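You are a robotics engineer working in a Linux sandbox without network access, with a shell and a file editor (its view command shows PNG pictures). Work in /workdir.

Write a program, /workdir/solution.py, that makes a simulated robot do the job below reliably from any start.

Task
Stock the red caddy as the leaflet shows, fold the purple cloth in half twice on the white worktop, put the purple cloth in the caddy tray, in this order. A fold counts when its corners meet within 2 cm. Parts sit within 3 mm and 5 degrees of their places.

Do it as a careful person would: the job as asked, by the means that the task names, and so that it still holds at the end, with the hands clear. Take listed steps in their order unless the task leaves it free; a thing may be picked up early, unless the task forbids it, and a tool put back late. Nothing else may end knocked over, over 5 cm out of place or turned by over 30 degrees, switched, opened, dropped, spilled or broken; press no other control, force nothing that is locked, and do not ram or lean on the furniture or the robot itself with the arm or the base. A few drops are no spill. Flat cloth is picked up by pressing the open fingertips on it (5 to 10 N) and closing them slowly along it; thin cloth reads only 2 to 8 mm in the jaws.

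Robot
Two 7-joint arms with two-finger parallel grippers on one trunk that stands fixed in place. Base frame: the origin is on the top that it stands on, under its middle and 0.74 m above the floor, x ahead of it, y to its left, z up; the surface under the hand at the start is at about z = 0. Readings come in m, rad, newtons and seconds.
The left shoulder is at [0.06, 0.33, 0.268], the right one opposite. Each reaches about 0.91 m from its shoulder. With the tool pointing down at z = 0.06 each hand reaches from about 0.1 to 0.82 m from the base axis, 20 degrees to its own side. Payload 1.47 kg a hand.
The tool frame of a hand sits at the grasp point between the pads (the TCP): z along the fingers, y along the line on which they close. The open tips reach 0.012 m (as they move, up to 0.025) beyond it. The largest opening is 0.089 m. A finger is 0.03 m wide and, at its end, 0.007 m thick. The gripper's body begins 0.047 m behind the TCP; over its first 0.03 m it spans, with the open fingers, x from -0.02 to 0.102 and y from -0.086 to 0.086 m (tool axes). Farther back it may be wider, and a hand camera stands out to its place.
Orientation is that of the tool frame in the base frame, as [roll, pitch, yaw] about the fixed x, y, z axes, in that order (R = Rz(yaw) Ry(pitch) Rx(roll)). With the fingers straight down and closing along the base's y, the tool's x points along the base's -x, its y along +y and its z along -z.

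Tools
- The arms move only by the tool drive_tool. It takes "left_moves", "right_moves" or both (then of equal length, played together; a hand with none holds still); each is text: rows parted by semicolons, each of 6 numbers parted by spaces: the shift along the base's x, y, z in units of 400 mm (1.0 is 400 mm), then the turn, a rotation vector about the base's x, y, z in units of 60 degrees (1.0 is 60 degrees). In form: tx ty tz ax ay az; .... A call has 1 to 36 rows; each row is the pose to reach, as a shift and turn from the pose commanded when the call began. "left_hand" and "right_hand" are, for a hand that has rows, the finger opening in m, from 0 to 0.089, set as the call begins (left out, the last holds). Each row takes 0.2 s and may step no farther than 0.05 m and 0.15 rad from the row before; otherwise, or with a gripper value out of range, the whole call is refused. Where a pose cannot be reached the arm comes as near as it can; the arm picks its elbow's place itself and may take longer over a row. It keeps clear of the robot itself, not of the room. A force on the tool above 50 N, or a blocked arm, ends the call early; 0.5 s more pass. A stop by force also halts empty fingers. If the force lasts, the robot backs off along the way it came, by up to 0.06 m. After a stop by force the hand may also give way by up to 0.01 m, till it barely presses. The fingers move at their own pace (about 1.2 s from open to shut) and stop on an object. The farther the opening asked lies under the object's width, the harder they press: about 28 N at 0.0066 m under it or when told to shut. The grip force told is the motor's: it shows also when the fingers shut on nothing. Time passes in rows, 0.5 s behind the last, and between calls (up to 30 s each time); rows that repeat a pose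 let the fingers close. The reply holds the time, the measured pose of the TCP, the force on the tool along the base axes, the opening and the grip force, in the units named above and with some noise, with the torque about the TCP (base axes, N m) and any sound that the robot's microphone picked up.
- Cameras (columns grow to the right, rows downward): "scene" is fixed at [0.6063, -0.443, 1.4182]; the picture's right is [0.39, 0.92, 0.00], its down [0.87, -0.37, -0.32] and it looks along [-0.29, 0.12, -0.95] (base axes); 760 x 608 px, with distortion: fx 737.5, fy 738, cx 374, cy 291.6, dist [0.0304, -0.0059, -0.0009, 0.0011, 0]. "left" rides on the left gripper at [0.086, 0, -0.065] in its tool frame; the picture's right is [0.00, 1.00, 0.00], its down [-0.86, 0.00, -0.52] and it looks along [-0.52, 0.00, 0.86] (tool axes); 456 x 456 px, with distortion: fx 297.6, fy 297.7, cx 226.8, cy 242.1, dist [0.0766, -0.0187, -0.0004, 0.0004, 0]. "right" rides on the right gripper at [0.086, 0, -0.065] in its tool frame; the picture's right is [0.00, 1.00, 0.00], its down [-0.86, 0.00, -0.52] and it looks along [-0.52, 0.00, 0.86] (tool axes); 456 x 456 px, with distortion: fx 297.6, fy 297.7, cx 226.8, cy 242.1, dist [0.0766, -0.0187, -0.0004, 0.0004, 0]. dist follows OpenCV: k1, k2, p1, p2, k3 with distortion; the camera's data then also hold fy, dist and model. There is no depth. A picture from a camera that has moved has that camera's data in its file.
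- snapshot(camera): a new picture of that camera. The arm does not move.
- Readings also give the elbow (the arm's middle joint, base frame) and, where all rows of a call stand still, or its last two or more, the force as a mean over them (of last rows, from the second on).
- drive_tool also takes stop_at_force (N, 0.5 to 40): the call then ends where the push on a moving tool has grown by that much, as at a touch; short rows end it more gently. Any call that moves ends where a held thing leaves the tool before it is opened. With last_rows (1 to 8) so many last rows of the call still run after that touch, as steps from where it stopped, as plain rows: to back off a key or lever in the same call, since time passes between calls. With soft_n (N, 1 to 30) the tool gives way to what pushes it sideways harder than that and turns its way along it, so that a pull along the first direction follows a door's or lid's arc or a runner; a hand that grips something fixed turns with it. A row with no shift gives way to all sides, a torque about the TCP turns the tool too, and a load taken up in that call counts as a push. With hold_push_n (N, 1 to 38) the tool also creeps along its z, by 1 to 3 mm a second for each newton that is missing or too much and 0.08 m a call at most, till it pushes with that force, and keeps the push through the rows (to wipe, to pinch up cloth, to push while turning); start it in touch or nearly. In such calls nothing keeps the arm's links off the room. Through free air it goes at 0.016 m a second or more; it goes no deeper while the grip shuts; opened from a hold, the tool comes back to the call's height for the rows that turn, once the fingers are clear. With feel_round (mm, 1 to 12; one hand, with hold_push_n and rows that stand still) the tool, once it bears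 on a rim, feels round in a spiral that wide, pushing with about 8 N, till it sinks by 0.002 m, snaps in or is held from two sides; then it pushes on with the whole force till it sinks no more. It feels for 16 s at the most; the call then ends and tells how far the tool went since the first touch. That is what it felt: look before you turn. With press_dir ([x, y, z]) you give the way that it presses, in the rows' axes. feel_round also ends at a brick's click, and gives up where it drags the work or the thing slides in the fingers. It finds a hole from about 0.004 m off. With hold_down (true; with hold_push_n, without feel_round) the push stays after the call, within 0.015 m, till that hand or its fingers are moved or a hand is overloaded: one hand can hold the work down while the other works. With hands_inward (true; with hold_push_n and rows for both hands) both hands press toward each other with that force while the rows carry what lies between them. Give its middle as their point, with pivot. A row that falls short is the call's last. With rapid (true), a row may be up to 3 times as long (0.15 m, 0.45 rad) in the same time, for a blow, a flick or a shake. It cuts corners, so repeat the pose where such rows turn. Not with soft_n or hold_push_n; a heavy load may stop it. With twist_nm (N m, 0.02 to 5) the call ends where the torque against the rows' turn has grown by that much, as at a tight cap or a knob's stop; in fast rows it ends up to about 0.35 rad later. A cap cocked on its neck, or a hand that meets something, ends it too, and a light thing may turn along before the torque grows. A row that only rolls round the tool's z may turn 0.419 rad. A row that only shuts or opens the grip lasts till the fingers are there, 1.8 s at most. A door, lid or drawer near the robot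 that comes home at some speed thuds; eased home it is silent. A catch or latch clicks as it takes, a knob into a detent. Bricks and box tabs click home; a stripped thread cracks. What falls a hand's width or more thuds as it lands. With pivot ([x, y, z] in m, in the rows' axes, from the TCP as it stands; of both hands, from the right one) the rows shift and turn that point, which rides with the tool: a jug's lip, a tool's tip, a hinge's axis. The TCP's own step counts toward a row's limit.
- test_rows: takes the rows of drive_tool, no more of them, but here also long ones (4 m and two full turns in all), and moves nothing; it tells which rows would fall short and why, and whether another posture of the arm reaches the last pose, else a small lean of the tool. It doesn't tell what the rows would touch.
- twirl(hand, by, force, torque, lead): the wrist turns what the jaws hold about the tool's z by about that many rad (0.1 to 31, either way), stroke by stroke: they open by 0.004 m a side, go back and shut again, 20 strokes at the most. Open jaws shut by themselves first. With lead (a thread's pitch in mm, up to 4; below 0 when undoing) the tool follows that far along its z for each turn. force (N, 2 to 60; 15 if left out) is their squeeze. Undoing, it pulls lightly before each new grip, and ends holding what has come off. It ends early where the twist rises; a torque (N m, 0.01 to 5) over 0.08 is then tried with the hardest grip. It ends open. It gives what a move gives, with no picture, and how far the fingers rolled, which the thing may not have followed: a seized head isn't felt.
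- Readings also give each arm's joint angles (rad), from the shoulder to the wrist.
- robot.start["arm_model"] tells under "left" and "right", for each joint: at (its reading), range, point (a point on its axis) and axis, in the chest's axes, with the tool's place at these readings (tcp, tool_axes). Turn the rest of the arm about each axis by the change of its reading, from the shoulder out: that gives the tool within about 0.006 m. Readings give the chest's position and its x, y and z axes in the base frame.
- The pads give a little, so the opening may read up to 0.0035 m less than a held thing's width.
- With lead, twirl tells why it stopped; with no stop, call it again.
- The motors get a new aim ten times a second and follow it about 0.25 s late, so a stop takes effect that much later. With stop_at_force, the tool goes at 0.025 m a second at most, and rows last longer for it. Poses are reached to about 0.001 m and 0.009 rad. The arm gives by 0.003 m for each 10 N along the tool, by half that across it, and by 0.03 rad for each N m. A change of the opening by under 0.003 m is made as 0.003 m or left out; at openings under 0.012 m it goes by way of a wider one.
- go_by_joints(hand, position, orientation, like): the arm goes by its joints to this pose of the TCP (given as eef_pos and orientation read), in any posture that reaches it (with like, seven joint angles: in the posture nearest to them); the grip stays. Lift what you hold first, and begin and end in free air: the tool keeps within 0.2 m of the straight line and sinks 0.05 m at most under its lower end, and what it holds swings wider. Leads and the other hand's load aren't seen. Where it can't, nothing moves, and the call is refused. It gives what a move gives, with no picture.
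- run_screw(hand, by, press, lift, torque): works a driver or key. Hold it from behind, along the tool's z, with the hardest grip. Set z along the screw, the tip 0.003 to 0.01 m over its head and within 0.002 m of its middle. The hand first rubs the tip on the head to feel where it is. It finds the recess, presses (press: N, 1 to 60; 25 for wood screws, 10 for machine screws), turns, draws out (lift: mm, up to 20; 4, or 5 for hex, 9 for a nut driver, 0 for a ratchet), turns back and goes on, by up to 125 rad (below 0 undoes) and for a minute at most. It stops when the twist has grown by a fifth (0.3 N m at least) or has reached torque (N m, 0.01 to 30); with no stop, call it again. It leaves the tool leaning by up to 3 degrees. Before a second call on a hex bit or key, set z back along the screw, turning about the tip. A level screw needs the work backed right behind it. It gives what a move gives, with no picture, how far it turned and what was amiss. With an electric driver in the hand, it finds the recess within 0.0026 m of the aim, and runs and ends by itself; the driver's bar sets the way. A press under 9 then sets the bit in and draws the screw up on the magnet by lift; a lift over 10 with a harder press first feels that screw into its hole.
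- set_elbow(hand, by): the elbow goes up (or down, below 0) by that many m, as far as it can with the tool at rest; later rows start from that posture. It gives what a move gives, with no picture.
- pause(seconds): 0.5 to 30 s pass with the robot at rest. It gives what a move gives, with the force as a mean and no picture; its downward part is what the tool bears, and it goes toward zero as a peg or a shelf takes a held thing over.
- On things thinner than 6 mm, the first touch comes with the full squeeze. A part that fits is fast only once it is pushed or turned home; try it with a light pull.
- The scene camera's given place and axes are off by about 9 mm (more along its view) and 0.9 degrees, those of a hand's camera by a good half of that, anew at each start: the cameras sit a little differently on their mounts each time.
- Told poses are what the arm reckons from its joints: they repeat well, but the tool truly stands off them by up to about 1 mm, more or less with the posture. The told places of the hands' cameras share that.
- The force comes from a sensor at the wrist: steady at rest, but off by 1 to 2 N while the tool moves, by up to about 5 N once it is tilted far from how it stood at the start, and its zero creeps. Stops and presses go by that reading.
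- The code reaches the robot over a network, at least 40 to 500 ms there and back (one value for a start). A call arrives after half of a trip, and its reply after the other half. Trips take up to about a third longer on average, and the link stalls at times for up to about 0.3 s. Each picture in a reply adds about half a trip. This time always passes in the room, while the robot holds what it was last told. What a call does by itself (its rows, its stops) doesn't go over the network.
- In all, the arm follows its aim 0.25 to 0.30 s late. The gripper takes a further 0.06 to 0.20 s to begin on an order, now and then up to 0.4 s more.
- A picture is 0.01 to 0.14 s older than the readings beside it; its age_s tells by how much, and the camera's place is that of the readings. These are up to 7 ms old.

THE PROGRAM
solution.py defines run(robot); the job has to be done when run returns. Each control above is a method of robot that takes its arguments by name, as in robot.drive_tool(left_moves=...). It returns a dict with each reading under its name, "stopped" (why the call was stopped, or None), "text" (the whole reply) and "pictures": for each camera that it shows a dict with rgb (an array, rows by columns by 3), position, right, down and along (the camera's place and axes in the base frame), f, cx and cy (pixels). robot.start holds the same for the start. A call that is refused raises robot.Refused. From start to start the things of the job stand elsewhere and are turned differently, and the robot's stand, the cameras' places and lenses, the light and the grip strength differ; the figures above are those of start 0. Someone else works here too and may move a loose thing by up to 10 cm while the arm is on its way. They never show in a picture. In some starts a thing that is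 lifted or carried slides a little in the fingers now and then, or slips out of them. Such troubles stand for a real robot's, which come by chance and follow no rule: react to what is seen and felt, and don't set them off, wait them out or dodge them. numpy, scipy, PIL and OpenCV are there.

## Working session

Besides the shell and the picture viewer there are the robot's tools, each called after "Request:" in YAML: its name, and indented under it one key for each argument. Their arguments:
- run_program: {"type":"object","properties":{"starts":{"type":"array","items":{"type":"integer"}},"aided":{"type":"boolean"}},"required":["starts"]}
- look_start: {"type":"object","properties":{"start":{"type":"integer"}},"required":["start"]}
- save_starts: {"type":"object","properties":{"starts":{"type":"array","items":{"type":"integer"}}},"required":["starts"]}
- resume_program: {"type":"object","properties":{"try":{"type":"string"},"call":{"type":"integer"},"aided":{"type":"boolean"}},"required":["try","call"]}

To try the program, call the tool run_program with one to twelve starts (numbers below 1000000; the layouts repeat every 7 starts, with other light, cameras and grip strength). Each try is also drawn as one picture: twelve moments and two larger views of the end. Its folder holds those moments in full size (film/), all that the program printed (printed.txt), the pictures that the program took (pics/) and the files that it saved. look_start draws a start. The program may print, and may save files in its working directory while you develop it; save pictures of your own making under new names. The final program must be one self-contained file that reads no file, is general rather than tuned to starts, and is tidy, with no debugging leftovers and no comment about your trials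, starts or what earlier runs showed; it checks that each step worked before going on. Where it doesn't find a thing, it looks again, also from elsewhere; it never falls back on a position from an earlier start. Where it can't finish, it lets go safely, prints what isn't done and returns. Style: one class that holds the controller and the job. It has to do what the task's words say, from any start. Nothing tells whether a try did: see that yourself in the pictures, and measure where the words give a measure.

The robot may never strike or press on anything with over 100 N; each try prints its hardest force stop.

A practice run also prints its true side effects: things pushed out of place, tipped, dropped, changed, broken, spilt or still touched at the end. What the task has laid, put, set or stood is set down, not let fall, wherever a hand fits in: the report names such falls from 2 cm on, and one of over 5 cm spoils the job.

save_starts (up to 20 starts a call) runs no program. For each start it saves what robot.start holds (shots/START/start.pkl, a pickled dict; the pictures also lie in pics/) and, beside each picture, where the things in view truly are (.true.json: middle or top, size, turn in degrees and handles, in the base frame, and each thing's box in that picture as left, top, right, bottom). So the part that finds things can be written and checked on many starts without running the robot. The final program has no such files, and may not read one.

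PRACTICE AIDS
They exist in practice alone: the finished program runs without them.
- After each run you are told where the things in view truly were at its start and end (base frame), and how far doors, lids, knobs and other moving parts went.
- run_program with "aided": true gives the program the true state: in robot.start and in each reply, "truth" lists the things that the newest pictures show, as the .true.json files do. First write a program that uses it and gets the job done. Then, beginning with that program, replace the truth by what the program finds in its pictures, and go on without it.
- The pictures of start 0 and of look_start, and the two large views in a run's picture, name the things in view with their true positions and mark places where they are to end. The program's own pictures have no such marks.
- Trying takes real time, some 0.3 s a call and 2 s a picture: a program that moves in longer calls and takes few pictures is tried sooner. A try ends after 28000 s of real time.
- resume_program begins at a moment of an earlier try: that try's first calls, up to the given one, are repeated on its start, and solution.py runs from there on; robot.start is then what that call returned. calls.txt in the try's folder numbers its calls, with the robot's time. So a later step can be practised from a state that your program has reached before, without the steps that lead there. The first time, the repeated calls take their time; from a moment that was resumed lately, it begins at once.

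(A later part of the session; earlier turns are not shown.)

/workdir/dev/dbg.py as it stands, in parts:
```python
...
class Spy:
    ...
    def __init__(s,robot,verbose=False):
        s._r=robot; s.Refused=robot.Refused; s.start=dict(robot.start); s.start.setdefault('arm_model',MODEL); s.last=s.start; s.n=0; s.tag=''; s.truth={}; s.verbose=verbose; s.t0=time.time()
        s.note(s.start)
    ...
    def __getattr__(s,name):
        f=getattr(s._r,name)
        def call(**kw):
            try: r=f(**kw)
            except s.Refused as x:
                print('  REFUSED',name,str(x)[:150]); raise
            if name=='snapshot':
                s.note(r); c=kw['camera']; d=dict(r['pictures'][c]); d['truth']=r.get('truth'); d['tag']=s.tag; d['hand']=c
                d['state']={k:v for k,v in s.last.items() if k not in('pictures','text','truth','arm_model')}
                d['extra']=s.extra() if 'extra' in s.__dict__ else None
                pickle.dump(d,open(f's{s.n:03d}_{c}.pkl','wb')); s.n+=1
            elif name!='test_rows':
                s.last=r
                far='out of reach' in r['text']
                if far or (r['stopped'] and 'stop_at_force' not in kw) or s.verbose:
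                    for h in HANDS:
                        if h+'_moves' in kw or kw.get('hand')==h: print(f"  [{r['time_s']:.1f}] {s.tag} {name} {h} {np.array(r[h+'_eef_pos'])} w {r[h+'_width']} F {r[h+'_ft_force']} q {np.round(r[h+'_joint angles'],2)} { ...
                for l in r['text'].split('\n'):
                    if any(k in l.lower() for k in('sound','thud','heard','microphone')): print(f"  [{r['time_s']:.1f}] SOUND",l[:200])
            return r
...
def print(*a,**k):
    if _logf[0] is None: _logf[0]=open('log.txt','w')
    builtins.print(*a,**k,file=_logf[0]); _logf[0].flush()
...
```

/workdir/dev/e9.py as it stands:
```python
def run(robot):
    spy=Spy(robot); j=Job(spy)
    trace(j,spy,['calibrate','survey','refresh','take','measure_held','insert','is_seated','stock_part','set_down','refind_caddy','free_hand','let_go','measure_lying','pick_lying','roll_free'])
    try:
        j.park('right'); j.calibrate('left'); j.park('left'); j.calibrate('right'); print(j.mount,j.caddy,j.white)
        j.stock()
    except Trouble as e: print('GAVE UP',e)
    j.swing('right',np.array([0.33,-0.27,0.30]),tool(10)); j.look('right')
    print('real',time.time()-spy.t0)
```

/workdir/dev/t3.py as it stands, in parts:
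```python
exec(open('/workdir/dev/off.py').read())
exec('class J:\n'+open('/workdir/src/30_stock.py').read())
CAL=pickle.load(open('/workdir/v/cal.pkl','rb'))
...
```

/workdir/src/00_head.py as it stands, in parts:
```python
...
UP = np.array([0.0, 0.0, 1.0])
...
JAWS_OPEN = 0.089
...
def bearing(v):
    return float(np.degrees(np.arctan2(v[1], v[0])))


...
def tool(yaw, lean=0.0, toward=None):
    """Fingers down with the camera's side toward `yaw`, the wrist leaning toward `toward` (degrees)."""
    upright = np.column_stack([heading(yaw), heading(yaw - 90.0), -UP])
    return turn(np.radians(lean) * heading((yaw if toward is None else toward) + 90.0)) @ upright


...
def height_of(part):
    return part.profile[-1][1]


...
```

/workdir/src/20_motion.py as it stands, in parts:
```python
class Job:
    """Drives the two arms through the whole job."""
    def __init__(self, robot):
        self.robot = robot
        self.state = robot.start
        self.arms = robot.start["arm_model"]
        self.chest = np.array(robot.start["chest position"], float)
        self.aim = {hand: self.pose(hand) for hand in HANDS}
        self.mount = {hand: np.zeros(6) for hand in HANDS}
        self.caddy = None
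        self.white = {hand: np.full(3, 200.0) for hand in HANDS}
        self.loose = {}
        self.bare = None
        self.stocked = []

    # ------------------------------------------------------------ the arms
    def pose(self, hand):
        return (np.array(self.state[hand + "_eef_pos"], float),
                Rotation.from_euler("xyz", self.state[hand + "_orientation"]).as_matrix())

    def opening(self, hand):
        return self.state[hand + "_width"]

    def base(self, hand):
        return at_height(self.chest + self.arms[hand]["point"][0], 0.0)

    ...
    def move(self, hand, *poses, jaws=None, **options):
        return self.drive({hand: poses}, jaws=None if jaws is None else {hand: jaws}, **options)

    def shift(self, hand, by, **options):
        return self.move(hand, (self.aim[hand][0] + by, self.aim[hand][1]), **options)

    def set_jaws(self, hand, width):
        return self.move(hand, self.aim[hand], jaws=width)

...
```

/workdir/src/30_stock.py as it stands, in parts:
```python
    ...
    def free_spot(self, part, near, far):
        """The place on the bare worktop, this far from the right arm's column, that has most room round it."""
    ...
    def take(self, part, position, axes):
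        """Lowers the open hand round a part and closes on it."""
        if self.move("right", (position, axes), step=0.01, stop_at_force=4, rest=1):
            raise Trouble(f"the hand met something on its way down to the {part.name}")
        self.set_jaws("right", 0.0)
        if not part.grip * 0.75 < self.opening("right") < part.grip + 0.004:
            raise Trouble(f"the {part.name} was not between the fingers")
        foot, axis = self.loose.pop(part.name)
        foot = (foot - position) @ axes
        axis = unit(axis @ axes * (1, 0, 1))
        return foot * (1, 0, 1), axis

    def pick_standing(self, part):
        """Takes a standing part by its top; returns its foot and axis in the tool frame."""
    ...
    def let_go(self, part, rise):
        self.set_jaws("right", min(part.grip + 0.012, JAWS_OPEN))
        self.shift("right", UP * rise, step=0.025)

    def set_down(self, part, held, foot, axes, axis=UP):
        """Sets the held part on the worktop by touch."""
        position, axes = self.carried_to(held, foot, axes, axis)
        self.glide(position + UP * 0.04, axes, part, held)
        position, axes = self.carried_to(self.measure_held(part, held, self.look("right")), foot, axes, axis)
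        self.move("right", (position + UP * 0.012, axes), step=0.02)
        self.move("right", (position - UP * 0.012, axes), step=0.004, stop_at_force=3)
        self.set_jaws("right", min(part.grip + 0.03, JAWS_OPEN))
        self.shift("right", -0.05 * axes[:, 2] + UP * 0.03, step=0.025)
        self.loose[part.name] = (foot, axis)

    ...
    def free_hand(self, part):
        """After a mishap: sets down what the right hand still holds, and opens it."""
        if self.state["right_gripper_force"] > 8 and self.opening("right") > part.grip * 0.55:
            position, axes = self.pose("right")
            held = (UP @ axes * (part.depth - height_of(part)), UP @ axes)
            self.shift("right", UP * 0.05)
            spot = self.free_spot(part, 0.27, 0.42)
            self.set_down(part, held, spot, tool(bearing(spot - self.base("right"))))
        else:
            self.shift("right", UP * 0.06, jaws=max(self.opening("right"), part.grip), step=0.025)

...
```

```bash
cd /workdir && python3 - <<'E'
import re
s=open('src/30_stock.py').read()
s=s.replace("""        return foot * (1, 0, 1), axis

    def pick_standing""","""        self.held = foot * (1, 0, 1), axis
        return self.held

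    def pick_standing""")
s=s.replace("""        self.set_jaws("right", min(part.grip + 0.012, JAWS_OPEN))
        self.shift("right", UP * rise, step=0.025)""","""        self.held = None
        self.set_jaws("right", min(part.grip + 0.012, JAWS_OPEN))
        self.shift("right", UP * rise, step=0.025)""")
s=s.replace("""        self.set_jaws("right", min(part.grip + 0.03, JAWS_OPEN))
        self.shift("right", -0.05""","""        self.held = None
        self.set_jaws("right", min(part.grip + 0.03, JAWS_OPEN))
        self.shift("right", -0.05""")
s=s.replace("""        if self.state["right_gripper_force"] > 8 and self.opening("right") > part.grip * 0.55:
            position, axes = self.pose("right")
            held = (UP @ axes * (part.depth - height_of(part)), UP @ axes)
            self.shift("right", UP * 0.05)
            spot = self.free_spot(part, 0.27, 0.42)
            self.set_down(part, held, spot, tool(bearing(spot - self.base("right"))))
        else:
            self.shift""","""        self.move("right", self.aim["right"], rest=4)
        if self.held is not None and self.opening("right") > part.grip * 0.55:
            self.shift("right", UP * 0.05)
            spot = self.free_spot(part, 0.27, 0.42)
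            self.set_down(part, self.held, spot, tool(bearing(spot - self.base("right"))))
        else:
            self.held = None
            self.shift""")
open('src/30_stock.py','w').write(s)
s=open('src/20_motion.py').read()
s=s.replace("        self.bare = None\n","        self.bare = None\n        self.held = None\n")
open('src/20_motion.py','w').write(s)
s=open('dev/dbg.py').read()
s=s.replace("        def call(**kw):\n","        def call(**kw):\n            if time.time()-s.t0>s.limit: raise TimeoutError('dev limit')\n").replace("s.t0=time.time()","s.t0=time.time(); s.limit=1e9")
open('dev/dbg.py','w').write(s)
s=open('dev/e9.py').read()
s=s.replace("j=Job(spy)","j=Job(spy); spy.limit=480").replace("    except Trouble as e: print('GAVE UP',e)\n","    except (Trouble,TimeoutError) as e: print('GAVE UP',e); return\n")
open('dev/e9.py','w').write(s)
E
./mk.sh src/00_head.py src/10_vision.py src/20_motion.py src/30_stock.py dev/model.py dev/dbg.py dev/e9.py && python3 -c "import solution"; nproc; free -g | head -2
```

```text
2
               total        used        free      shared  buff/cache   available
Mem:               3           0           2           0           0           3
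```

Request:
run_program:
  starts: [20,21,22,23,24,25,26]
  aided: true

```text
start 20: the program ran to its end; ended at 398 s after 179 calls; force stops 0; side effects: kit crayon on the floor; picture: runs/013_start20/film.png
truly, at the start (base frame, m): cleaner can middle [0.228, -0.463, 0.067], turned 131.0 degrees; dye can middle [0.075, -0.676, 0.067], turned 136.0 degrees; developer can middle [0.033, -0.518, 0.067], turned 167.0 degrees; pocket lamp middle [0.115, -0.518, 0.052], turned 96.0 degrees; marking crayon middle [0.355, -0.521, 0.043], turned 116.0 degrees; purple cloth middle [0.227, -0.266, 0.019], its own corners [[0.198, -0.319, 0.001], [0.143, -0.22, 0.001], [0.334, -0.242, 0.001], [0.223, -0.389, 0.002]], 28% lying open; white worktop top [0.044, -0.24, 0.0], turned 90.0 degrees; caddy tray top [0.254, 0.095, 0.004], turned 90.0 degrees; clipboard middle [-0.148, -0.73, 0.009], turned 94.0 degrees; red caddy middle [0.217, 0.095, 0.021], turned 90.0 degrees
truly, at the end (base frame, m): cleaner can middle [0.107, -0.002, 0.071], turned -177.0 degrees; dye can middle [0.108, 0.057, 0.071], turned 12.0 degrees; developer can middle [0.033, -0.518, 0.067], turned 167.0 degrees; pocket lamp middle [0.115, -0.518, 0.052], turned 96.0 degrees; marking crayon middle [0.564, -0.446, -0.728], turned -93.0 degrees; purple cloth middle [0.227, -0.266, 0.019], its own corners [[0.198, -0.319, 0.001], [0.143, -0.22, 0.001], [0.334, -0.242, 0.001], [0.223, -0.389, 0.002]], 28% lying open; white worktop top [0.044, -0.24, 0.0], turned 90.0 degrees; caddy tray top [0.255, 0.095, 0.004], turned 90.0 degrees; red caddy middle [0.217, 0.095, 0.021], turned 90.0 degrees; lap joint middle [0.232, 0.75, 0.008], turned 95.0 degrees; leaflet middle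 [-0.212, 1.09, 0.133], turned 90.0 degrees

start 21: the program ran to its end; ended at 364 s after 213 calls; force stops 0; side effects: kit crayon on the floor; picture: runs/013_start21/film.png
truly, at the start (base frame, m): cleaner can middle [0.195, -0.527, 0.067], turned 83.0 degrees; dye can middle [0.066, -0.681, 0.067], turned 103.0 degrees; developer can middle [0.158, -0.412, 0.067], turned 142.0 degrees; pocket lamp middle [0.324, -0.622, 0.052], turned 75.0 degrees; marking crayon middle [0.267, -0.491, 0.043], turned 96.0 degrees; purple cloth middle [0.227, -0.266, 0.019], its own corners [[0.198, -0.319, 0.001], [0.143, -0.22, 0.001], [0.334, -0.243, 0.001], [0.223, -0.389, 0.002]], 28% lying open; white worktop top [0.044, -0.24, 0.0], turned 90.0 degrees; caddy tray top [0.255, 0.095, 0.004], turned 90.0 degrees; clipboard middle [-0.148, -0.73, 0.009], turned 94.0 degrees; red caddy middle [0.217, 0.095, 0.021], turned 90.0 degrees
truly, at the end (base frame, m): cleaner can middle [0.107, -0.003, 0.071], turned 159.0 degrees; dye can middle [0.108, 0.057, 0.071], turned -84.0 degrees; developer can middle [0.108, 0.157, 0.071], turned -127.0 degrees; pocket lamp middle [0.108, 0.107, 0.056], turned -154.0 degrees; marking crayon middle [1.079, -0.489, -0.728], turned -87.0 degrees; purple cloth middle [0.227, -0.266, 0.019], its own corners [[0.198, -0.319, 0.001], [0.143, -0.22, 0.001], [0.334, -0.243, 0.001], [0.223, -0.389, 0.002]], 28% lying open; white worktop top [0.044, -0.24, 0.0], turned 90.0 degrees; caddy tray top [0.255, 0.095, 0.004], turned 90.0 degrees; clipboard middle [-0.148, -0.73, 0.009], turned 94.0 degrees; lap joint middle [0.232, 0.75, 0.008], turned 95.0 degrees; leaflet middle [-0.211, 1.09, 0.133], turned 90.0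 degrees

start 22: the program ran to its end; ended at 428 s after 249 calls; force stops 0; side effects: kit crayon on the floor; picture: runs/013_start22/film.png
truly, at the start (base frame, m): cleaner can middle [0.162, -0.429, 0.067], turned 122.0 degrees; dye can middle [0.072, -0.643, 0.067], turned 143.0 degrees; developer can middle [-0.009, -0.491, 0.067], turned 146.0 degrees; pocket lamp middle [0.207, -0.605, 0.052], turned 119.0 degrees; marking crayon middle [0.259, -0.405, 0.043], turned 79.0 degrees; purple cloth middle [0.227, -0.266, 0.019], its own corners [[0.198, -0.319, 0.001], [0.143, -0.22, 0.001], [0.334, -0.242, 0.001], [0.223, -0.389, 0.002]], 28% lying open; white worktop top [0.044, -0.24, 0.0], turned 90.0 degrees; caddy tray top [0.254, 0.095, 0.004], turned 90.0 degrees; clipboard middle [-0.148, -0.73, 0.009], turned 94.0 degrees; red caddy middle [0.217, 0.095, 0.021], turned 90.0 degrees
truly, at the end (base frame, m): cleaner can middle [0.107, -0.002, 0.071], turned 178.0 degrees; dye can middle [0.108, 0.057, 0.071], turned -50.0 degrees; developer can middle [0.108, 0.157, 0.071], turned -89.0 degrees; pocket lamp middle [0.107, 0.107, 0.056], turned -88.0 degrees; purple cloth middle [0.227, -0.266, 0.019], its own corners [[0.198, -0.319, 0.001], [0.143, -0.22, 0.001], [0.334, -0.242, 0.001], [0.223, -0.389, 0.002]], 28% lying open; white worktop top [0.044, -0.24, 0.0], turned 90.0 degrees; caddy tray top [0.254, 0.095, 0.004], turned 90.0 degrees; clipboard middle [-0.148, -0.73, 0.009], turned 94.0 degrees; lap joint middle [0.232, 0.75, 0.008], turned 95.0 degrees; leaflet middle [-0.212, 1.09, 0.133], turned 90.0 degrees

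start 23: the program ran to its end; ended at 445 s after 254 calls; force stops 0; side effects: kit crayon on the floor; picture: runs/013_start23/film.png
truly, at the start (base frame, m): cleaner can middle [0.177, -0.435, 0.067], turned 121.0 degrees; dye can middle [0.082, -0.662, 0.067], turned 121.0 degrees; developer can middle [0.086, -0.477, 0.067], turned 155.0 degrees; pocket lamp middle [0.163, -0.543, 0.052], turned 89.0 degrees; marking crayon middle [0.228, -0.609, 0.043], turned 125.0 degrees; purple cloth middle [0.227, -0.266, 0.019], its own corners [[0.198, -0.319, 0.001], [0.143, -0.22, 0.001], [0.334, -0.242, 0.001], [0.223, -0.389, 0.002]], 28% lying open; white worktop top [0.044, -0.24, 0.0], turned 90.0 degrees; caddy tray top [0.254, 0.095, 0.004], turned 90.0 degrees; clipboard middle [-0.148, -0.73, 0.009], turned 94.0 degrees; red caddy middle [0.217, 0.095, 0.021], turned 90.0 degrees
truly, at the end (base frame, m): cleaner can middle [0.107, -0.003, 0.071], turned 156.0 degrees; dye can middle [0.109, 0.058, 0.071], turned -68.0 degrees; developer can middle [0.107, 0.156, 0.071], turned -57.0 degrees; pocket lamp middle [0.108, 0.109, 0.056], turned -123.0 degrees; purple cloth middle [0.227, -0.266, 0.019], its own corners [[0.198, -0.319, 0.001], [0.143, -0.22, 0.001], [0.334, -0.242, 0.001], [0.223, -0.389, 0.002]], 28% lying open; white worktop top [0.044, -0.24, 0.0], turned 90.0 degrees; caddy tray top [0.254, 0.095, 0.004], turned 90.0 degrees; clipboard middle [-0.148, -0.73, 0.009], turned 94.0 degrees; lap joint middle [0.232, 0.75, 0.008], turned 95.0 degrees; leaflet middle [-0.212, 1.09, 0.133], turned 90.0 degrees

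start 24: the program ran to its end; ended at 415 s after 259 calls; force stops 0; side effects: kit crayon on the floor; picture: runs/013_start24/film.png
truly, at the start (base frame, m): cleaner can middle [0.204, -0.557, 0.067], turned 148.0 degrees; dye can middle [0.108, -0.674, 0.067], turned 88.0 degrees; developer can middle [0.174, -0.39, 0.067], turned 120.0 degrees; pocket lamp middle [0.205, -0.682, 0.052], turned 96.0 degrees; marking crayon middle [0.367, -0.449, 0.043], turned 64.0 degrees; purple cloth middle [0.227, -0.266, 0.019], its own corners [[0.198, -0.319, 0.001], [0.143, -0.22, 0.001], [0.334, -0.242, 0.001], [0.223, -0.389, 0.002]], 28% lying open; white worktop top [0.044, -0.24, 0.0], turned 90.0 degrees; caddy tray top [0.254, 0.095, 0.004], turned 90.0 degrees; clipboard middle [-0.148, -0.73, 0.009], turned 94.0 degrees; red caddy middle [0.217, 0.095, 0.021], turned 90.0 degrees
truly, at the end (base frame, m): cleaner can middle [0.107, -0.004, 0.071], turned -134.0 degrees; dye can middle [0.109, 0.059, 0.071], turned -107.0 degrees; developer can middle [0.107, 0.156, 0.071], turned -150.0 degrees; pocket lamp middle [0.108, 0.108, 0.056], turned -107.0 degrees; purple cloth middle [0.227, -0.266, 0.019], its own corners [[0.198, -0.319, 0.001], [0.143, -0.22, 0.001], [0.334, -0.242, 0.001], [0.223, -0.389, 0.002]], 28% lying open; white worktop top [0.044, -0.24, 0.0], turned 90.0 degrees; caddy tray top [0.255, 0.095, 0.004], turned 90.0 degrees; clipboard middle [-0.148, -0.73, 0.009], turned 94.0 degrees; lap joint middle [0.232, 0.75, 0.008], turned 95.0 degrees; leaflet middle [-0.212, 1.09, 0.133], turned 90.0 degrees

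start 25: the program crashed; ended at 245 s after 129 calls; force stops 0; side effects: kit dye on the floor; picture: runs/013_start25/film.png
truly, at the start (base frame, m): cleaner can middle [0.342, -0.459, 0.067], turned 99.0 degrees; dye can middle [0.081, -0.7, 0.067], turned 114.0 degrees; developer can middle [0.011, -0.541, 0.067], turned 148.0 degrees; pocket lamp middle [0.145, -0.571, 0.052], turned 84.0 degrees; marking crayon middle [0.195, -0.607, 0.043], turned 69.0 degrees; purple cloth middle [0.227, -0.266, 0.019], its own corners [[0.198, -0.319, 0.001], [0.143, -0.22, 0.001], [0.334, -0.242, 0.001], [0.223, -0.389, 0.002]], 28% lying open; white worktop top [0.044, -0.24, 0.0], turned 90.0 degrees; caddy tray top [0.254, 0.095, 0.004], turned 90.0 degrees; clipboard middle [-0.148, -0.73, 0.009], turned 94.0 degrees; red caddy middle [0.217, 0.095, 0.021], turned 90.0 degrees
truly, at the end (base frame, m): cleaner can middle [0.107, -0.003, 0.071], turned 136.0 degrees; developer can middle [0.011, -0.541, 0.067], turned 148.0 degrees; pocket lamp middle [0.145, -0.571, 0.052], turned 84.0 degrees; marking crayon middle [0.195, -0.607, 0.043], turned 69.0 degrees; purple cloth middle [0.227, -0.266, 0.019], its own corners [[0.198, -0.319, 0.001], [0.143, -0.22, 0.001], [0.334, -0.242, 0.001], [0.223, -0.389, 0.002]], 28% lying open; white worktop top [0.044, -0.24, 0.0], turned 90.0 degrees; caddy tray top [0.255, 0.095, 0.004], turned 90.0 degrees; clipboard middle [-0.148, -0.73, 0.009], turned 94.0 degrees; lap joint middle [0.232, 0.75, 0.008], turned 95.0 degrees; leaflet middle [-0.212, 1.09, 0.133], turned 90.0 degrees
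solution.py:410: RuntimeWarning: invalid value encountered in divide
  scores = total / np.maximum(count, min(len(views), 2))
Traceback (most recent call last):
  File "solution.py", line 1144, in run
    j.stock()
    ~~~~~~~^^
  File "solution.py", line 1067, in stock
    self.stock_part(part)
    ~~~~~~~~~~~~~~~^^^^^^
  File "solution.py", line 1130, in g
    try: r=f(*a,**k)
           ~^^^^^^^^
  File "solution.py", line 1037, in stock_part
    self.stand_up(part)
    ~~~~~~~~~~~~~^^^^^^
  File "solution.py", line 938, in stand_up
    axis = self.measure_lying(part)[1]
           ~~~~~~~~~~~~~~~~~~^^^^^^
  File "solution.py", line 1130, in g
    try: r=f(*a,**k)
           ~^^^^^^^^
  File "solution.py", line 914, in measure_lying
    fits = [fit_part(views, part, bent(end, way, height_of(part) / 2), np.array([0.005, 0.005, 0.005, 0.1, 0.1]))
            ~~~~~~~~^^^^^^^^^^^^^^^^^^^^^^^^^^^^^^^^^^^^^^^^^^^^^^^^^^^^^^^^^^^^^^^^^^^^^^^^^^^^^^^^^^^^^^^^^^^^^
  File "solution.py", line 495, in fit_part
    held = (np.abs(misses(values, False)) < 1.0) & (np.concatenate([weight for *_, weight in found]) > 0.2)
                   ~~~~~~^^^^^^^^^^^^^^^
  File "solution.py", line 492, in misses
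    return np.concatenate(rows + [0.5 * trial / spreads] * weighted)
           ~~~~~~~~~~~~~~^^^^^^^^^^^^^^^^^^^^^^^^^^^^^^^^^^^^^^^^^^^
ValueError: need at least one array to concatenate

start 26: the program ran to its end; ended at 274 s after 159 calls; force stops 0; side effects: kit cleaner on the floor; picture: runs/013_start26/film.png
truly, at the start (base frame, m): cleaner can middle [0.207, -0.451, 0.067], turned 92.0 degrees; dye can middle [0.094, -0.624, 0.067], turned 150.0 degrees; developer can middle [0.216, -0.559, 0.067], turned 143.0 degrees; pocket lamp middle [0.243, -0.643, 0.052], turned 64.0 degrees; marking crayon middle [0.339, -0.518, 0.043], turned 58.0 degrees; purple cloth middle [0.227, -0.266, 0.019], its own corners [[0.198, -0.319, 0.001], [0.143, -0.22, 0.001], [0.334, -0.242, 0.001], [0.223, -0.389, 0.002]], 28% lying open; white worktop top [0.044, -0.24, 0.0], turned 90.0 degrees; caddy tray top [0.254, 0.095, 0.004], turned 90.0 degrees; red caddy middle [0.217, 0.095, 0.021], turned 90.0 degrees; clipboard middle [-0.148, -0.73, 0.009], turned 94.0 degrees
truly, at the end (base frame, m): cleaner can middle [1.053, 0.232, -0.714], turned 91.0 degrees; dye can middle [0.094, -0.624, 0.067], turned 150.0 degrees; developer can middle [0.216, -0.559, 0.067], turned 143.0 degrees; pocket lamp middle [0.243, -0.643, 0.052], turned 64.0 degrees; marking crayon middle [0.339, -0.518, 0.043], turned 58.0 degrees; purple cloth middle [0.227, -0.266, 0.019], its own corners [[0.198, -0.318, 0.001], [0.143, -0.22, 0.001], [0.334, -0.242, 0.001], [0.223, -0.389, 0.002]], 28% lying open; white worktop top [0.044, -0.24, 0.0], turned 90.0 degrees; caddy tray top [0.446, -0.051, -0.736], turned -105.0 degrees; clipboard middle [-0.148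, -0.73, 0.009], turned 94.0 degrees; lap joint middle [0.232, 0.75, 0.008], turned 95.0 degrees; leaflet middle [-0.212, 1.09, 0.133], turned 90.0 degrees
```

```bash
cd /workdir && for s in 21 26; do echo == $s; cut -c1-230 runs/013_start$s/log.txt | head -60; done
```

```text
== 21
[16 s4] calibrate left -> None
[33 s9] calibrate right -> None
{'left': array([ 0.0024,  0.0013,  0.001 , -0.0043,  0.0086,  0.0052]), 'right': array([-0.0046, -0.0005,  0.0017,  0.0039,  0.0016, -0.0015])} [0.1074 0.0954 0.0496] {'left': array([253., 225., 197.]), 'right': array([204., 185.,
[42 s13] survey  -> None
    {'cleaner can': '([ 0.194 -0.528  0.   ], [0. 0. 1.])', 'dye can': '([ 0.066 -0.68   0.   ], [0. 0. 1.])', 'lamp': '([ 0.326 -0.62   0.   ], [0. 0. 1.])', 'crayon': '([ 0.27  -0.492  0.   ], [0. 0. 1.])', 'developer can': '([ 
[49 s14] refresh view cleaner can -> True
[56 s14] take cleaner can -> ([0.   0.   0.11], [ 0.  0. -1.])
[64 s15] measure_held cleaner can view -> ([-0.0004  0.0003  0.1087], [ 0.003   0.0024 -1.    ])
[71 s15] let_go cleaner can -> None
[71 s15] insert cleaner can -> None
[73 s16] is_seated cleaner can -> True
[73 s16] stock_part cleaner can -> None
[82 s17] refresh view dye can -> True
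[88 s17] take dye can -> ([0.   0.   0.11], [ 0.  0. -1.])
[100 s18] measure_held dye can view -> ([ 0.0004 -0.0002  0.1086], [-0.0032 -0.002  -1.    ])
[108 s18] let_go dye can -> None
[108 s18] insert dye can -> None
[111 s19] is_seated dye can -> True
[111 s19] stock_part dye can -> None
[118 s20] refresh view developer can -> True
[125 s20] take developer can -> ([0.0289 0.     0.1058], [-0.2833 -0.     -0.959 ])
[136 s21] measure_held developer can view -> ([0.0293 0.0002 0.1047], [-0.2771 -0.0006 -0.9609])
[143 s21] let_go developer can -> None
[143 s21] insert developer can -> None
[145 s22] is_seated developer can -> True
[145 s22] stock_part developer can -> None
[158 s23] refresh view lamp -> True
[163 s23] take lamp -> ([0.    0.    0.095], [ 0.  0. -1.])
[175 s24] measure_held lamp view -> ([-0.0009 -0.0003  0.0947], [-0.0063 -0.0003 -1.    ])
[183 s24] let_go lamp -> None
[183 s24] insert lamp -> None
[186 s25] is_seated lamp -> True
[186 s25] stock_part lamp -> None
[194 s26] refresh view crayon -> True
[199 s26] take crayon -> ([0.    0.    0.081], [ 0.  0. -1.])
[204 s27] measure_held crayon view -> ([-0.0001  0.0003  0.0814], [-0.0012  0.003  -1.    ])
  [208.0] SOUND heard: thud
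[209 s27] set_down crayon -> None
[211 s28] refresh view crayon -> False
[211] stock_part TROUBLE the crayon is not where it was
Trying again: the crayon is not where it was
[214 s28] free_hand crayon -> None
  [219.8] is_seated drive_tool right [0.1901 0.1941 0.2298] w 0.0888 F [-0.7, -0.1, 0.0] q [ 0.53  0.36  0.92  1.73 -0.3   1.21  1.54]  stopped in row 25 (left hand): the arm was blocked (arm near the other arm); the commanded pos
  [222.7] is_seated drive_tool right [0.1719 0.1986 0.2297] w 0.0888 F [-0.2, 0.4, -0.3] q [ 0.56  0.37  0.93  1.73 -0.31  1.21  1.58] SHORT 
[223 s31] is_seated crayon -> False
[240 s39] survey  -> None
    {}
[240] stock_part TROUBLE the crayon was not found
Trying again: the crayon was not found
[251 s39] free_hand crayon -> None
  [261.0] is_seated drive_tool right [0.177  0.2012 0.2314] w 0.0888 F [-0.1, 0.3, 0.0] q [ 0.41  0.48  1.15  1.7  -0.46  1.26  1.68] SHORT 
  [264.1] is_seated drive_tool right [0.1787 0.2026 0.2309] w 0.0888 F [-0.1, 0.0, 0.0] q [ 0.42  0.49  1.14  1.7  -0.47  1.26  1.68] SHORT 
[264 s42] is_seated crayon -> False
[282 s50] survey  -> None
    {}
[282] stock_part TROUBLE the crayon was not found
Trying again: the crayon was not found
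[292 s50] free_hand crayon -> None
  [302.2] is_seated drive_tool right [0.1767 0.2015 0.2308] w 0.0888 F [0.2, 0.3, -0.1] q [ 0.41  0.5   1.15  1.7  -0.47  1.26  1.68] SHORT 
  [305.4] is_seated drive_tool right [0.1781 0.2022 0.2305] w 0.0888 F [0.2, 0.4, -0.2] q [ 0.42  0.49  1.14  1.7  -0.47  1.26  1.68] SHORT 
== 26
[16 s4] calibrate left -> None
[35 s9] calibrate right -> None
{'left': array([-0.0007, -0.0005, -0.0028, -0.0029,  0.0061,  0.0001]), 'right': array([ 0.0021,  0.0004,  0.0134, -0.0028, -0.0014, -0.0036])} [ 0.1088  0.0949 -0.0016] {'left': array([227., 215., 197.]), 'right': array([178., 16
[44 s13] survey  -> None
    {'cleaner can': '([ 0.21  -0.452  0.   ], [0. 0. 1.])', 'dye can': '([ 0.094 -0.624  0.   ], [0. 0. 1.])', 'lamp': '([ 0.242 -0.644  0.   ], [0. 0. 1.])', 'crayon': '([ 0.338 -0.516  0.   ], [0. 0. 1.])', 'developer can': '([ 
[50 s14] refresh view cleaner can -> True
[56 s14] take cleaner can -> ([ 0.0138 -0.      0.1091], [-0.1355 -0.     -0.9908])
  [58.6] insert drive_tool right [ 0.262  -0.4387  0.19  ] w 0.0344 F [0.5, 0.0, 0.3] q [-1.   -0.8   0.44  2.73  0.3   1.31 -0.21]  stopped in row 6 (right hand): the held thing left the tool; the commanded pose is now the measur
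[59] insert TROUBLE stopped in row 6 (right hand): the held thing left the tool; the commanded pose is now the
[59] stock_part TROUBLE stopped in row 6 (right hand): the held thing left the tool; the commanded pose is now the
Trying again: stopped in row 6 (right hand): the held thing left the tool; the commanded pose is now the measured one
[62 s14] free_hand cleaner can -> None
[70 s17] is_seated cleaner can -> False
[88 s25] survey  -> None
    {'cleaner can': '([ 0.21  -0.452  0.   ], [0. 0. 1.])', 'dye can': '([ 0.094 -0.624  0.   ], [0. 0. 1.])', 'lamp': '([ 0.242 -0.644  0.   ], [0. 0. 1.])', 'crayon': '([ 0.338 -0.516  0.   ], [0. 0. 1.])', 'developer can': '([ 
[96 s26] refresh view cleaner can -> True
[103 s26] take cleaner can -> ([ 0.0138 -0.      0.1091], [-0.1355 -0.     -0.9908])
  [110.3] insert drive_tool right [ 0.1605 -0.0036  0.1818] w 0.0409 F [0.6, 0.2, 0.7] q [-0.18 -0.96  1.13  2.42  0.89  1.5   0.26]  stopped in row 28 (right hand): the held thing left the tool; the commanded pose is now the meas
[110] insert TROUBLE stopped in row 28 (right hand): the held thing left the tool; the commanded pose is now th
[110] stock_part TROUBLE stopped in row 28 (right hand): the held thing left the tool; the commanded pose is now th
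Trying again: stopped in row 28 (right hand): the held thing left the tool; the commanded pose is now the measured one
[113 s26] free_hand cleaner can -> None
[118 s29] is_seated cleaner can -> False
[136 s37] survey  -> None
    {'cleaner can': '([ 0.183 -0.004  0.028], [1. 0. 0.])', 'dye can': '([ 0.094 -0.624  0.   ], [0. 0. 1.])', 'lamp': '([ 0.242 -0.644  0.   ], [0. 0. 1.])', 'crayon': '([ 0.342 -0.516  0.   ], [0. 0. 1.])', 'developer can': '([ 
[158 s40] measure_lying cleaner can -> ([ 0.1841 -0.0043  0.0295], [ 0.9993 -0.0384  0.0001])
[192 s40] take cleaner can -> ([ 0.0747 -0.      0.0794], [-0.7071  0.     -0.7071])
[192 s40] pick_lying cleaner can -> ([ 0.0747 -0.      0.0794], [-0.7071  0.     -0.7071])
  [199.3] SOUND heard: thud, thud, thud, thud
[199] measure_held TROUBLE the cleaner can slipped out of the hand
[199] set_down TROUBLE the cleaner can slipped out of the hand
[199] stock_part TROUBLE the cleaner can slipped out of the hand
Trying again: the cleaner can slipped out of the hand
[203 s41] free_hand cleaner can -> None
[210 s44] is_seated cleaner can -> False
[228 s52] survey  -> None
    {'dye can': '([ 0.094 -0.624  0.   ], [0. 0. 1.])', 'lamp': '([ 0.242 -0.644  0.   ], [0. 0. 1.])', 'crayon': '([ 0.338 -0.516  0.   ], [0. 0. 1.])', 'developer can': '([ 0.218 -0.56   0.   ], [0. 0. 1.])'}
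[228] stock_part TROUBLE the cleaner can was not found
Trying again: the cleaner can was not found
[246 s52] free_hand cleaner can -> None
[257 s55] is_seated cleaner can -> False
[274 s63] survey  -> None
    {'dye can': '([ 0.094 -0.624  0.   ], [0. 0. 1.])', 'lamp': '([ 0.242 -0.644  0.   ], [0. 0. 1.])', 'crayon': '([ 0.342 -0.516  0.   ], [0. 0. 1.])', 'developer can': '([ 0.218 -0.56   0.   ], [0. 0. 1.])'}
GAVE UP the cleaner can could not be stocked
```

```bash
cd /workdir && for s in 20 22 23 24 25; do echo == $s; cut -c1-200 runs/013_start$s/log.txt | grep -v -e "^{" -e "let_go" -e "insert .* None" -e "stock_part .* None" -e "refresh.*True" -e "is_seated.*True" -e calibrate -e "^    {" | head -22; done; tail -50 runs/013_start21/calls.txt | head -3
```

```text
== 20
[48 s13] survey  -> None
[62 s14] take cleaner can -> ([0.   0.   0.11], [ 0.  0. -1.])
  [64.9] insert drive_tool right [ 0.2603 -0.449   0.1901] w 0.0212 F [0.1, 0.1, -0.1] q [-0.97 -0.92  0.39  2.82  0.32  1.23 -0.23]  stopped in row 5 (right hand): the held thing left the tool; the c
[65] insert TROUBLE stopped in row 5 (right hand): the held thing left the tool; the commanded pose is now the
[65] stock_part TROUBLE stopped in row 5 (right hand): the held thing left the tool; the commanded pose is now the
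Trying again: stopped in row 5 (right hand): the held thing left the tool; the commanded pose is now the measured one
[68 s14] free_hand cleaner can -> None
[77 s17] is_seated cleaner can -> False
[98 s25] survey  -> None
[114 s26] take cleaner can -> ([0.   0.   0.11], [ 0.  0. -1.])
[122 s27] measure_held cleaner can view -> ([0.0018 0.0004 0.1093], [-0.0095 -0.0018 -1.    ])
[149 s29] take dye can -> ([0.   0.   0.11], [ 0.  0. -1.])
  [153.3] insert drive_tool right [ 0.3452 -0.5529  0.2211] w 0.026 F [-0.1, 0.2, 0.3] q [-1.29 -0.43  0.57  2.41  0.25  1.11 -0.26]  stopped in row 15 (right hand): the held thing left the tool; the 
  [153.3] SOUND heard: thud
[153] insert TROUBLE stopped in row 15 (right hand): the held thing left the tool; the commanded pose is now th
[153] stock_part TROUBLE stopped in row 15 (right hand): the held thing left the tool; the commanded pose is now th
Trying again: stopped in row 15 (right hand): the held thing left the tool; the commanded pose is now the measured one
  [155.1] SOUND heard: thud
[156 s29] free_hand dye can -> None
[166 s32] is_seated dye can -> False
[186 s40] survey  -> None
[218 s43] measure_lying dye can -> ([ 0.3196 -0.5595  0.025 ], [ 0.3969  0.9178 -0.008 ])
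== 22
[44 s13] survey  -> None
[59 s14] take cleaner can -> ([0.0238 0.     0.1072], [-0.2331 -0.     -0.9725])
[66 s15] measure_held cleaner can view -> ([0.024  0.0011 0.1054], [-0.2303  0.0014 -0.9731])
[91 s17] take dye can -> ([0.   0.   0.11], [ 0.  0. -1.])
[103 s18] measure_held dye can view -> ([-0.0021 -0.0002  0.1074], [ 0.0086  0.0055 -0.9999])
[131 s20] take developer can -> ([0.0175 0.     0.1085], [-0.1711 -0.     -0.9852])
  [144.5] insert drive_tool right [0.1568 0.1565 0.1816] w 0.0317 F [-0.1, 0.0, 0.5] q [ 0.36  0.55  1.19  1.8  -0.44  1.31  0.65]  stopped in row 20 (right hand): the held thing left the tool; the co
[144] insert TROUBLE stopped in row 20 (right hand): the held thing left the tool; the commanded pose is now th
[144] stock_part TROUBLE stopped in row 20 (right hand): the held thing left the tool; the commanded pose is now th
Trying again: stopped in row 20 (right hand): the held thing left the tool; the commanded pose is now the measured one
[147 s20] free_hand developer can -> None
  [153.2] is_seated drive_tool right [0.1677 0.1888 0.2292] w 0.0888 F [-0.2, 0.2, -0.1] q [ 0.41  0.39  1.11  1.78 -0.37  1.2   1.62] SHORT 
[153 s23] is_seated developer can -> False
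[171 s31] survey  -> None
[197 s32] take developer can -> ([0.   0.   0.11], [ 0.  0. -1.])
[200 s33] measure_held developer can view -> ([ 0.0035 -0.      0.108 ], [ 0.0112  0.0029 -0.9999])
[228 s35] take lamp -> ([0.    0.    0.095], [ 0.  0. -1.])
[239 s36] measure_held lamp view -> ([-0.0021 -0.0005  0.095 ], [ 0.0003  0.0084 -1.    ])
[263 s38] take crayon -> ([0.    0.    0.081], [ 0.  0. -1.])
[267 s39] measure_held crayon view -> ([-0.0007  0.0006  0.0821], [ 0.0092 -0.008  -0.9999])
  [271.3] SOUND heard: thud, thud
[273 s39] set_down crayon -> None
== 23
[45 s13] survey  -> None
[60 s14] take cleaner can -> ([0.0209 0.     0.1078], [-0.2053 -0.     -0.9787])
  [62.4] insert drive_tool right [ 0.2459 -0.4369  0.191 ] w 0.0185 F [0.1, 0.3, 0.5] q [-1.   -0.81  0.44  2.73  0.25  1.37 -0.39]  stopped in row 6 (right hand): the held thing left the tool; the co
[62] insert TROUBLE stopped in row 6 (right hand): the held thing left the tool; the commanded pose is now the
[62] stock_part TROUBLE stopped in row 6 (right hand): the held thing left the tool; the commanded pose is now the
Trying again: stopped in row 6 (right hand): the held thing left the tool; the commanded pose is now the measured one
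[66 s14] free_hand cleaner can -> None
[74 s17] is_seated cleaner can -> False
[94 s25] survey  -> None
[110 s26] take cleaner can -> ([0.0209 0.     0.1078], [-0.2053 -0.     -0.9787])
[118 s27] measure_held cleaner can view -> ([0.0222 0.0001 0.1077], [-0.2146  0.0041 -0.9767])
[145 s30] take dye can -> ([0.   0.   0.11], [ 0.  0. -1.])
[156 s31] measure_held dye can view -> ([-0.0007  0.      0.1075], [ 0.0023  0.0003 -1.    ])
[184 s33] take developer can -> ([0.0228 0.     0.1074], [-0.2234  0.     -0.9747])
[196 s34] measure_held developer can view -> ([0.0217 0.0001 0.1038], [-0.2135 -0.0009 -0.9769])
[224 s37] take lamp -> ([0.    0.    0.095], [ 0.  0. -1.])
[234 s38] measure_held lamp view -> ([-0.0006 -0.      0.0943], [-0.0141  0.0011 -0.9999])
[268 s42] take crayon -> ([0.    0.    0.081], [ 0.  0. -1.])
[272 s43] measure_held crayon view -> ([-0.0003 -0.      0.0803], [ 0.002   0.0017 -1.    ])
  [277.0] SOUND heard: thud, thud
[279 s43] set_down crayon -> None
[281 s44] refresh view crayon -> False
== 24
[43 s13] survey  -> None
[56 s14] take cleaner can -> ([0.   0.   0.11], [ 0.  0. -1.])
[64 s15] measure_held cleaner can view -> ([0.     0.0017 0.1079], [ 0.001  -0.0036 -1.    ])
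[88 s17] take dye can -> ([0.   0.   0.11], [ 0.  0. -1.])
[100 s18] measure_held dye can view -> ([-0.0022  0.0013  0.112 ], [ 0.0023 -0.0159 -0.9999])
[124 s20] take developer can -> ([ 0.0278 -0.      0.1061], [-0.2723  0.     -0.9622])
[134 s21] measure_held developer can view -> ([0.0269 0.0017 0.1049], [-0.2688 -0.0055 -0.9632])
[163 s23] take lamp -> ([0.    0.    0.095], [ 0.  0. -1.])
[177 s24] measure_held lamp view -> ([-0.0014  0.001   0.0998], [-0.0071 -0.0012 -1.    ])
[200 s26] take crayon -> ([0.    0.    0.081], [ 0.  0. -1.])
[204 s27] measure_held crayon view -> ([-0.0002  0.0003  0.0811], [ 0.0018  0.005  -1.    ])
[210 s27] set_down crayon -> None
[217 s28] take crayon -> ([0.    0.    0.081], [ 0.  0. -1.])
[217] stock_part TROUBLE the hand has no room at the crayon's socket
Trying again: the hand has no room at the crayon's socket
[222 s29] measure_held crayon view -> ([-0.0001  0.0003  0.0804], [-0.0018  0.0035 -1.    ])
[228 s29] set_down crayon -> None
[228 s29] free_hand crayon -> None
  [234.1] is_seated drive_tool right [0.1889 0.1964 0.2289] w 0.0887 F [-1.5, 0.1, 0.2] q [ 0.58  0.35  0.87  1.73 -0.28  1.2   1.54]  stopped in row 29 (left hand): the arm was blocked (arm near the 
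  [236.9] is_seated drive_tool right [0.1732 0.1986 0.2297] w 0.0887 F [-0.2, 0.2, -0.5] q [ 0.6   0.35  0.88  1.73 -0.29  1.2   1.56] SHORT 
[237 s32] is_seated crayon -> False
[254 s40] survey  -> None
== 25
[44 s13] survey  -> None
[57 s14] take cleaner can -> ([0.   0.   0.11], [ 0.  0. -1.])
[64 s15] measure_held cleaner can view -> ([0.0004 0.0008 0.1085], [-0.0014 -0.0002 -1.    ])
[88 s17] take dye can -> ([0.   0.   0.11], [ 0.  0. -1.])
  [90.4] insert drive_tool right [ 0.151  -0.6912  0.1897] w 0.0255 F [-0.7, 0.3, -0.4] q [-1.57 -0.29  0.23  2.44  0.08  0.98 -0.08]  stopped in row 6 (right hand): the held thing left the tool; the 
[90] insert TROUBLE stopped in row 6 (right hand): the held thing left the tool; the commanded pose is now the
[90] stock_part TROUBLE stopped in row 6 (right hand): the held thing left the tool; the commanded pose is now the
Trying again: stopped in row 6 (right hand): the held thing left the tool; the commanded pose is now the measured one
[93 s17] free_hand dye can -> None
[104 s20] is_seated dye can -> False
[121 s28] survey  -> None
[145 s31] measure_lying dye can -> ([ 0.0944 -0.719   0.0245], [ 0.412  -0.9112  0.0032])
[145 s31] pick_lying dye can -> None
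[172 s31] take dye can -> ([-0.067  0.     0.   ], [ 1. -0. -0.])
[172 s31] pick_lying dye can -> ([-0.067  0.     0.   ], [ 1. -0. -0.])
[179 s32] measure_held dye can view -> ([-0.067  0.     0.   ], [ 1. -0. -0.])
  [185.4] SOUND heard: thud
[185 s32] set_down dye can -> None
[194] measure_lying TROUBLE the fallen dye can is not where it was
[194] stock_part TROUBLE the fallen dye can is not where it was
Trying again: the fallen dye can is not where it was
[202 s35] free_hand dye can -> None
164 300.4 s drive_tool
165 302.2 s drive_tool
166 302.4 s snapshot
```

View /workdir/runs/013_start26/film.png

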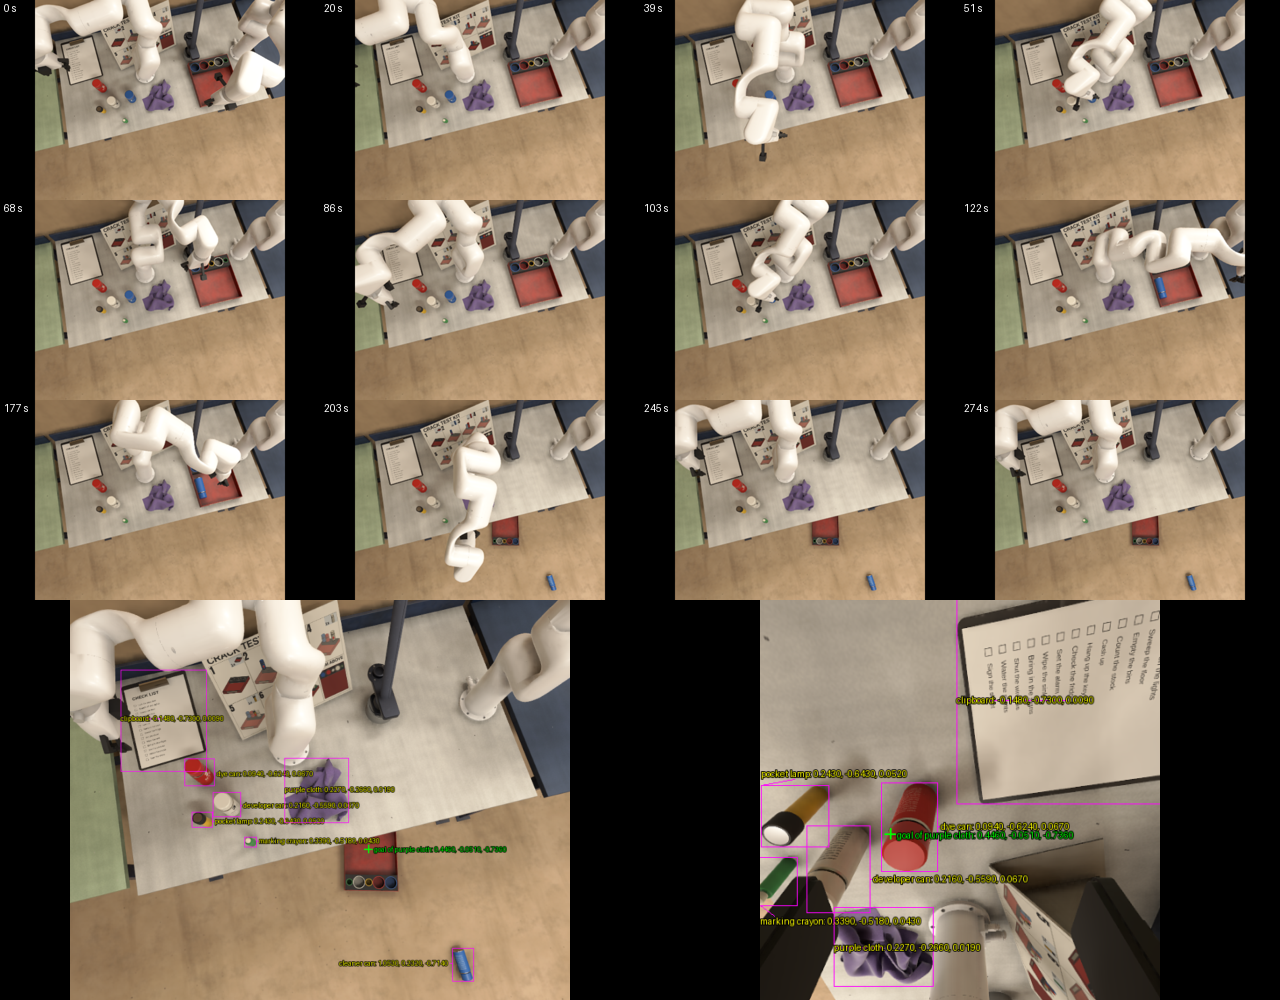

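```bash
cd /workdir && cat dev/e8.py; grep -l "left the tool" runs/01[01]_*/log.txt runs/01[01]_*/printed.txt runs/012*/log.txt 2>/dev/null; grep -h "left the tool" runs/01[012]_*/log.txt runs/01[01]_*/printed.txt 2>/dev/null | cut -c1-200
```

```text
def run(robot):
    spy=Spy(robot); j=Job(spy); H='right'
    names=['cleaner can','dye can','developer can','pocket lamp','marking crayon']
    def tr(n): t=spy.truth[n]; return np.array(t['centre']),t.get('tilt')
    # left views
    spy.tag='calL'
    for eye,tg,side in (([0.42,0.08,0.36],[0.2,0.05,0],-35),([0.30,0.10,0.22],[0.107,0.10,0.04],-10),([0.2,-0.06,0.24],[0.107,0.10,0.04],-75),([0.33,0.25,0.22],[0.107,0.10,0.04],25)):
        print('L',j.swing('left',*aimed(np.array(eye),tg,side)),np.round(spy.last['left_joint angles'],2)); j.look('left')
    print(j.park('left'))
    spy.tag='survey'
    for az in (-95,-57,-20):
        print('S',j.swing(H,j.around(H,az,0.40,0.30),tool(az))); j.look(H)
    spy.tag='calR'
    for p,R in ((np.array([0.3,0.03,0.30]),tool(20)),(np.array([0.22,0.0,0.2]),tool(-40)),(np.array([0.15,0.1,0.2]),tool(0)),(np.array([0.13,0.05,0.2]),tool(90))):
        print('R',j.swing(H,p,R)); j.look(H)
    caddy=np.array([0.107,0.095,0.])
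    placed=[]
    for k,part in enumerate(PARTS):
        n=names[k]; Hh=height_of(part)
        w=min(JAWS_OPEN,part.grip+0.024)
        for attempt in range(3):
            c=at_height(tr(n)[0],0)
            posts=sum([posts_of(PARTS[i],at_height(tr(names[i])[0],0)) for i in range(k+1,5)],[])
            out=c-j.base(H); az=bearing(out); r=np.linalg.norm(out)
            lean=0 if r>0.21 else 8 if r>0.17 else 14
            best=None; pts=hand_points(w)
            for roll in ([0,15,-15] if lean else range(-105,106,15)):
                R=tool(az+roll,lean); p=at_height(c,Hh-part.depth-0.008)-R[:,2]*0.008
                sc=min(clearance(pts@R.T+p,posts),0.02)-abs(roll)*5e-5
                if best is None or sc>best[0]: best=(sc,roll,p,R)
            sc,roll,p,R=best
            hover=p+UP*(0.134-p[2]+0.05)
            if r<0.24: hover+=unit(out)*0.02
            print(n,c,'r %.3f lean %d roll %d clear %.3f'%(r,lean,roll,sc))
            spy.tag='hover %d'%k
            j.move(H,(at_height(j.aim[H][0],max(j.aim[H][0][2],0.21)),j.aim[H][1]),*j.arc(H,at_height(hover,0.21),R),(hover,R),jaws=w)
            print(' q',np.round(spy.last['right_joint angles'],2))
            j.look(H)
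            if np.linalg.norm(at_height(tr(n)[0],0)-c)<0.002: break
            print('  MOVED',c,tr(n))
        j.move(H,(p+UP*0.05,R),(p,R),step=0.025,rest=1)
        spy.tag='low %d'%k; j.look(H)
        if np.linalg.norm(at_height(tr(n)[0],0)-c)>0.002: print('  MOVED LATE',c,tr(n))
        j.set_jaws(H,0.0); print(' grip',j.opening(H),spy.last['right_gripper_force'])
        def inhand(tag):
            spy.tag='%s %d'%(tag,k); j.look(H); q,Q=j.pose(H); cc,tl=tr(n); print('  ',tag,'t',spy.last['time_s'],'in hand',(cc-q)@Q*1000,'tilt',tl,'w',j.opening(H),'F',spy.last['right_ft_force'])
        inhand('gripped')
        z=p[2]+0.165
        st=j.move(H,(p+UP*0.05,R),(at_height(hover,z),R),step=0.03)
        inhand('lifted')
        if st: continue
        s=on_caddy(caddy,0,part.seat,FLOOR_Z)
        R2=tool([10,75,45,90,-80][k],lean); off=np.array([0,0,Hh-part.depth-0.008])-R2[:,2]*0.008
        st=j.move(H,*j.arc(H,at_height(s+off,z),R2))
        if st: inhand('stopped'); continue
        j.move(H,(s+off+UP*0.065,R2),step=0.03,rest=1)
        inhand('above'); print(' q',np.round(spy.last['right_joint angles'],2))
        if not j.arrived(H,s+off+UP*0.065): print('not there')
        st=j.move(H,(s+off-UP*0.003,R2),step=0.005,stop_at_force=4)
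        print('  down',(j.pose(H)[0]-s-off)*1000,str(st)[:40],spy.last['right_ft_force'])
        j.set_jaws(H,part.grip+0.012)
        j.shift(H,UP*(0.21-j.aim[H][0][2])); spy.tag='after %d'%k; j.look(H); print('  placed',(tr(n)[0]-s-UP*Hh/2)*1000,tr(n)[1])
    spy.tag='end'
    j.swing(H,np.array([0.33,-0.27,0.30]),tool(10)); j.set_jaws(H,0.089); j.look(H)
    print('real',time.time()-spy.t0)
runs/011_start24/log.txt
runs/010_start20/printed.txt
runs/012_start20/log.txt
  [118.3] gripped 3 drive_tool right [ 0.2044 -0.6814  0.2095] w 0.0 F [-0.8, 0.6, -0.6] q [-0.56 -0.33 -0.58  2.38 -0.2   1.06  0.17]  stopped in row 5 (right hand): the held thing left the tool; the
  [96.8] insert drive_tool right [ 0.1449 -0.6687  0.1867] w 0.012 F [-0.1, 0.3, 0.1] q [-1.64 -0.38  0.3   2.52  0.13  0.98 -0.12]  stopped in row 6 (right hand): the held thing left the tool; the co
[97] insert TROUBLE stopped in row 6 (right hand): the held thing left the tool; the commanded pose is now the
[97] stock_part TROUBLE stopped in row 6 (right hand): the held thing left the tool; the commanded pose is now the
Trying again: stopped in row 6 (right hand): the held thing left the tool; the commanded pose is now the measured one
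  [114.8] lifted 2 drive_tool right [0.2256 0.1044 0.2704] w 0.0168 F [0.1, 0.2, -0.1] q [0.62 0.06 0.56 1.84 0.04 1.36 0.6 ]  stopped in row 29 (right hand): the held thing left the tool; the command
```

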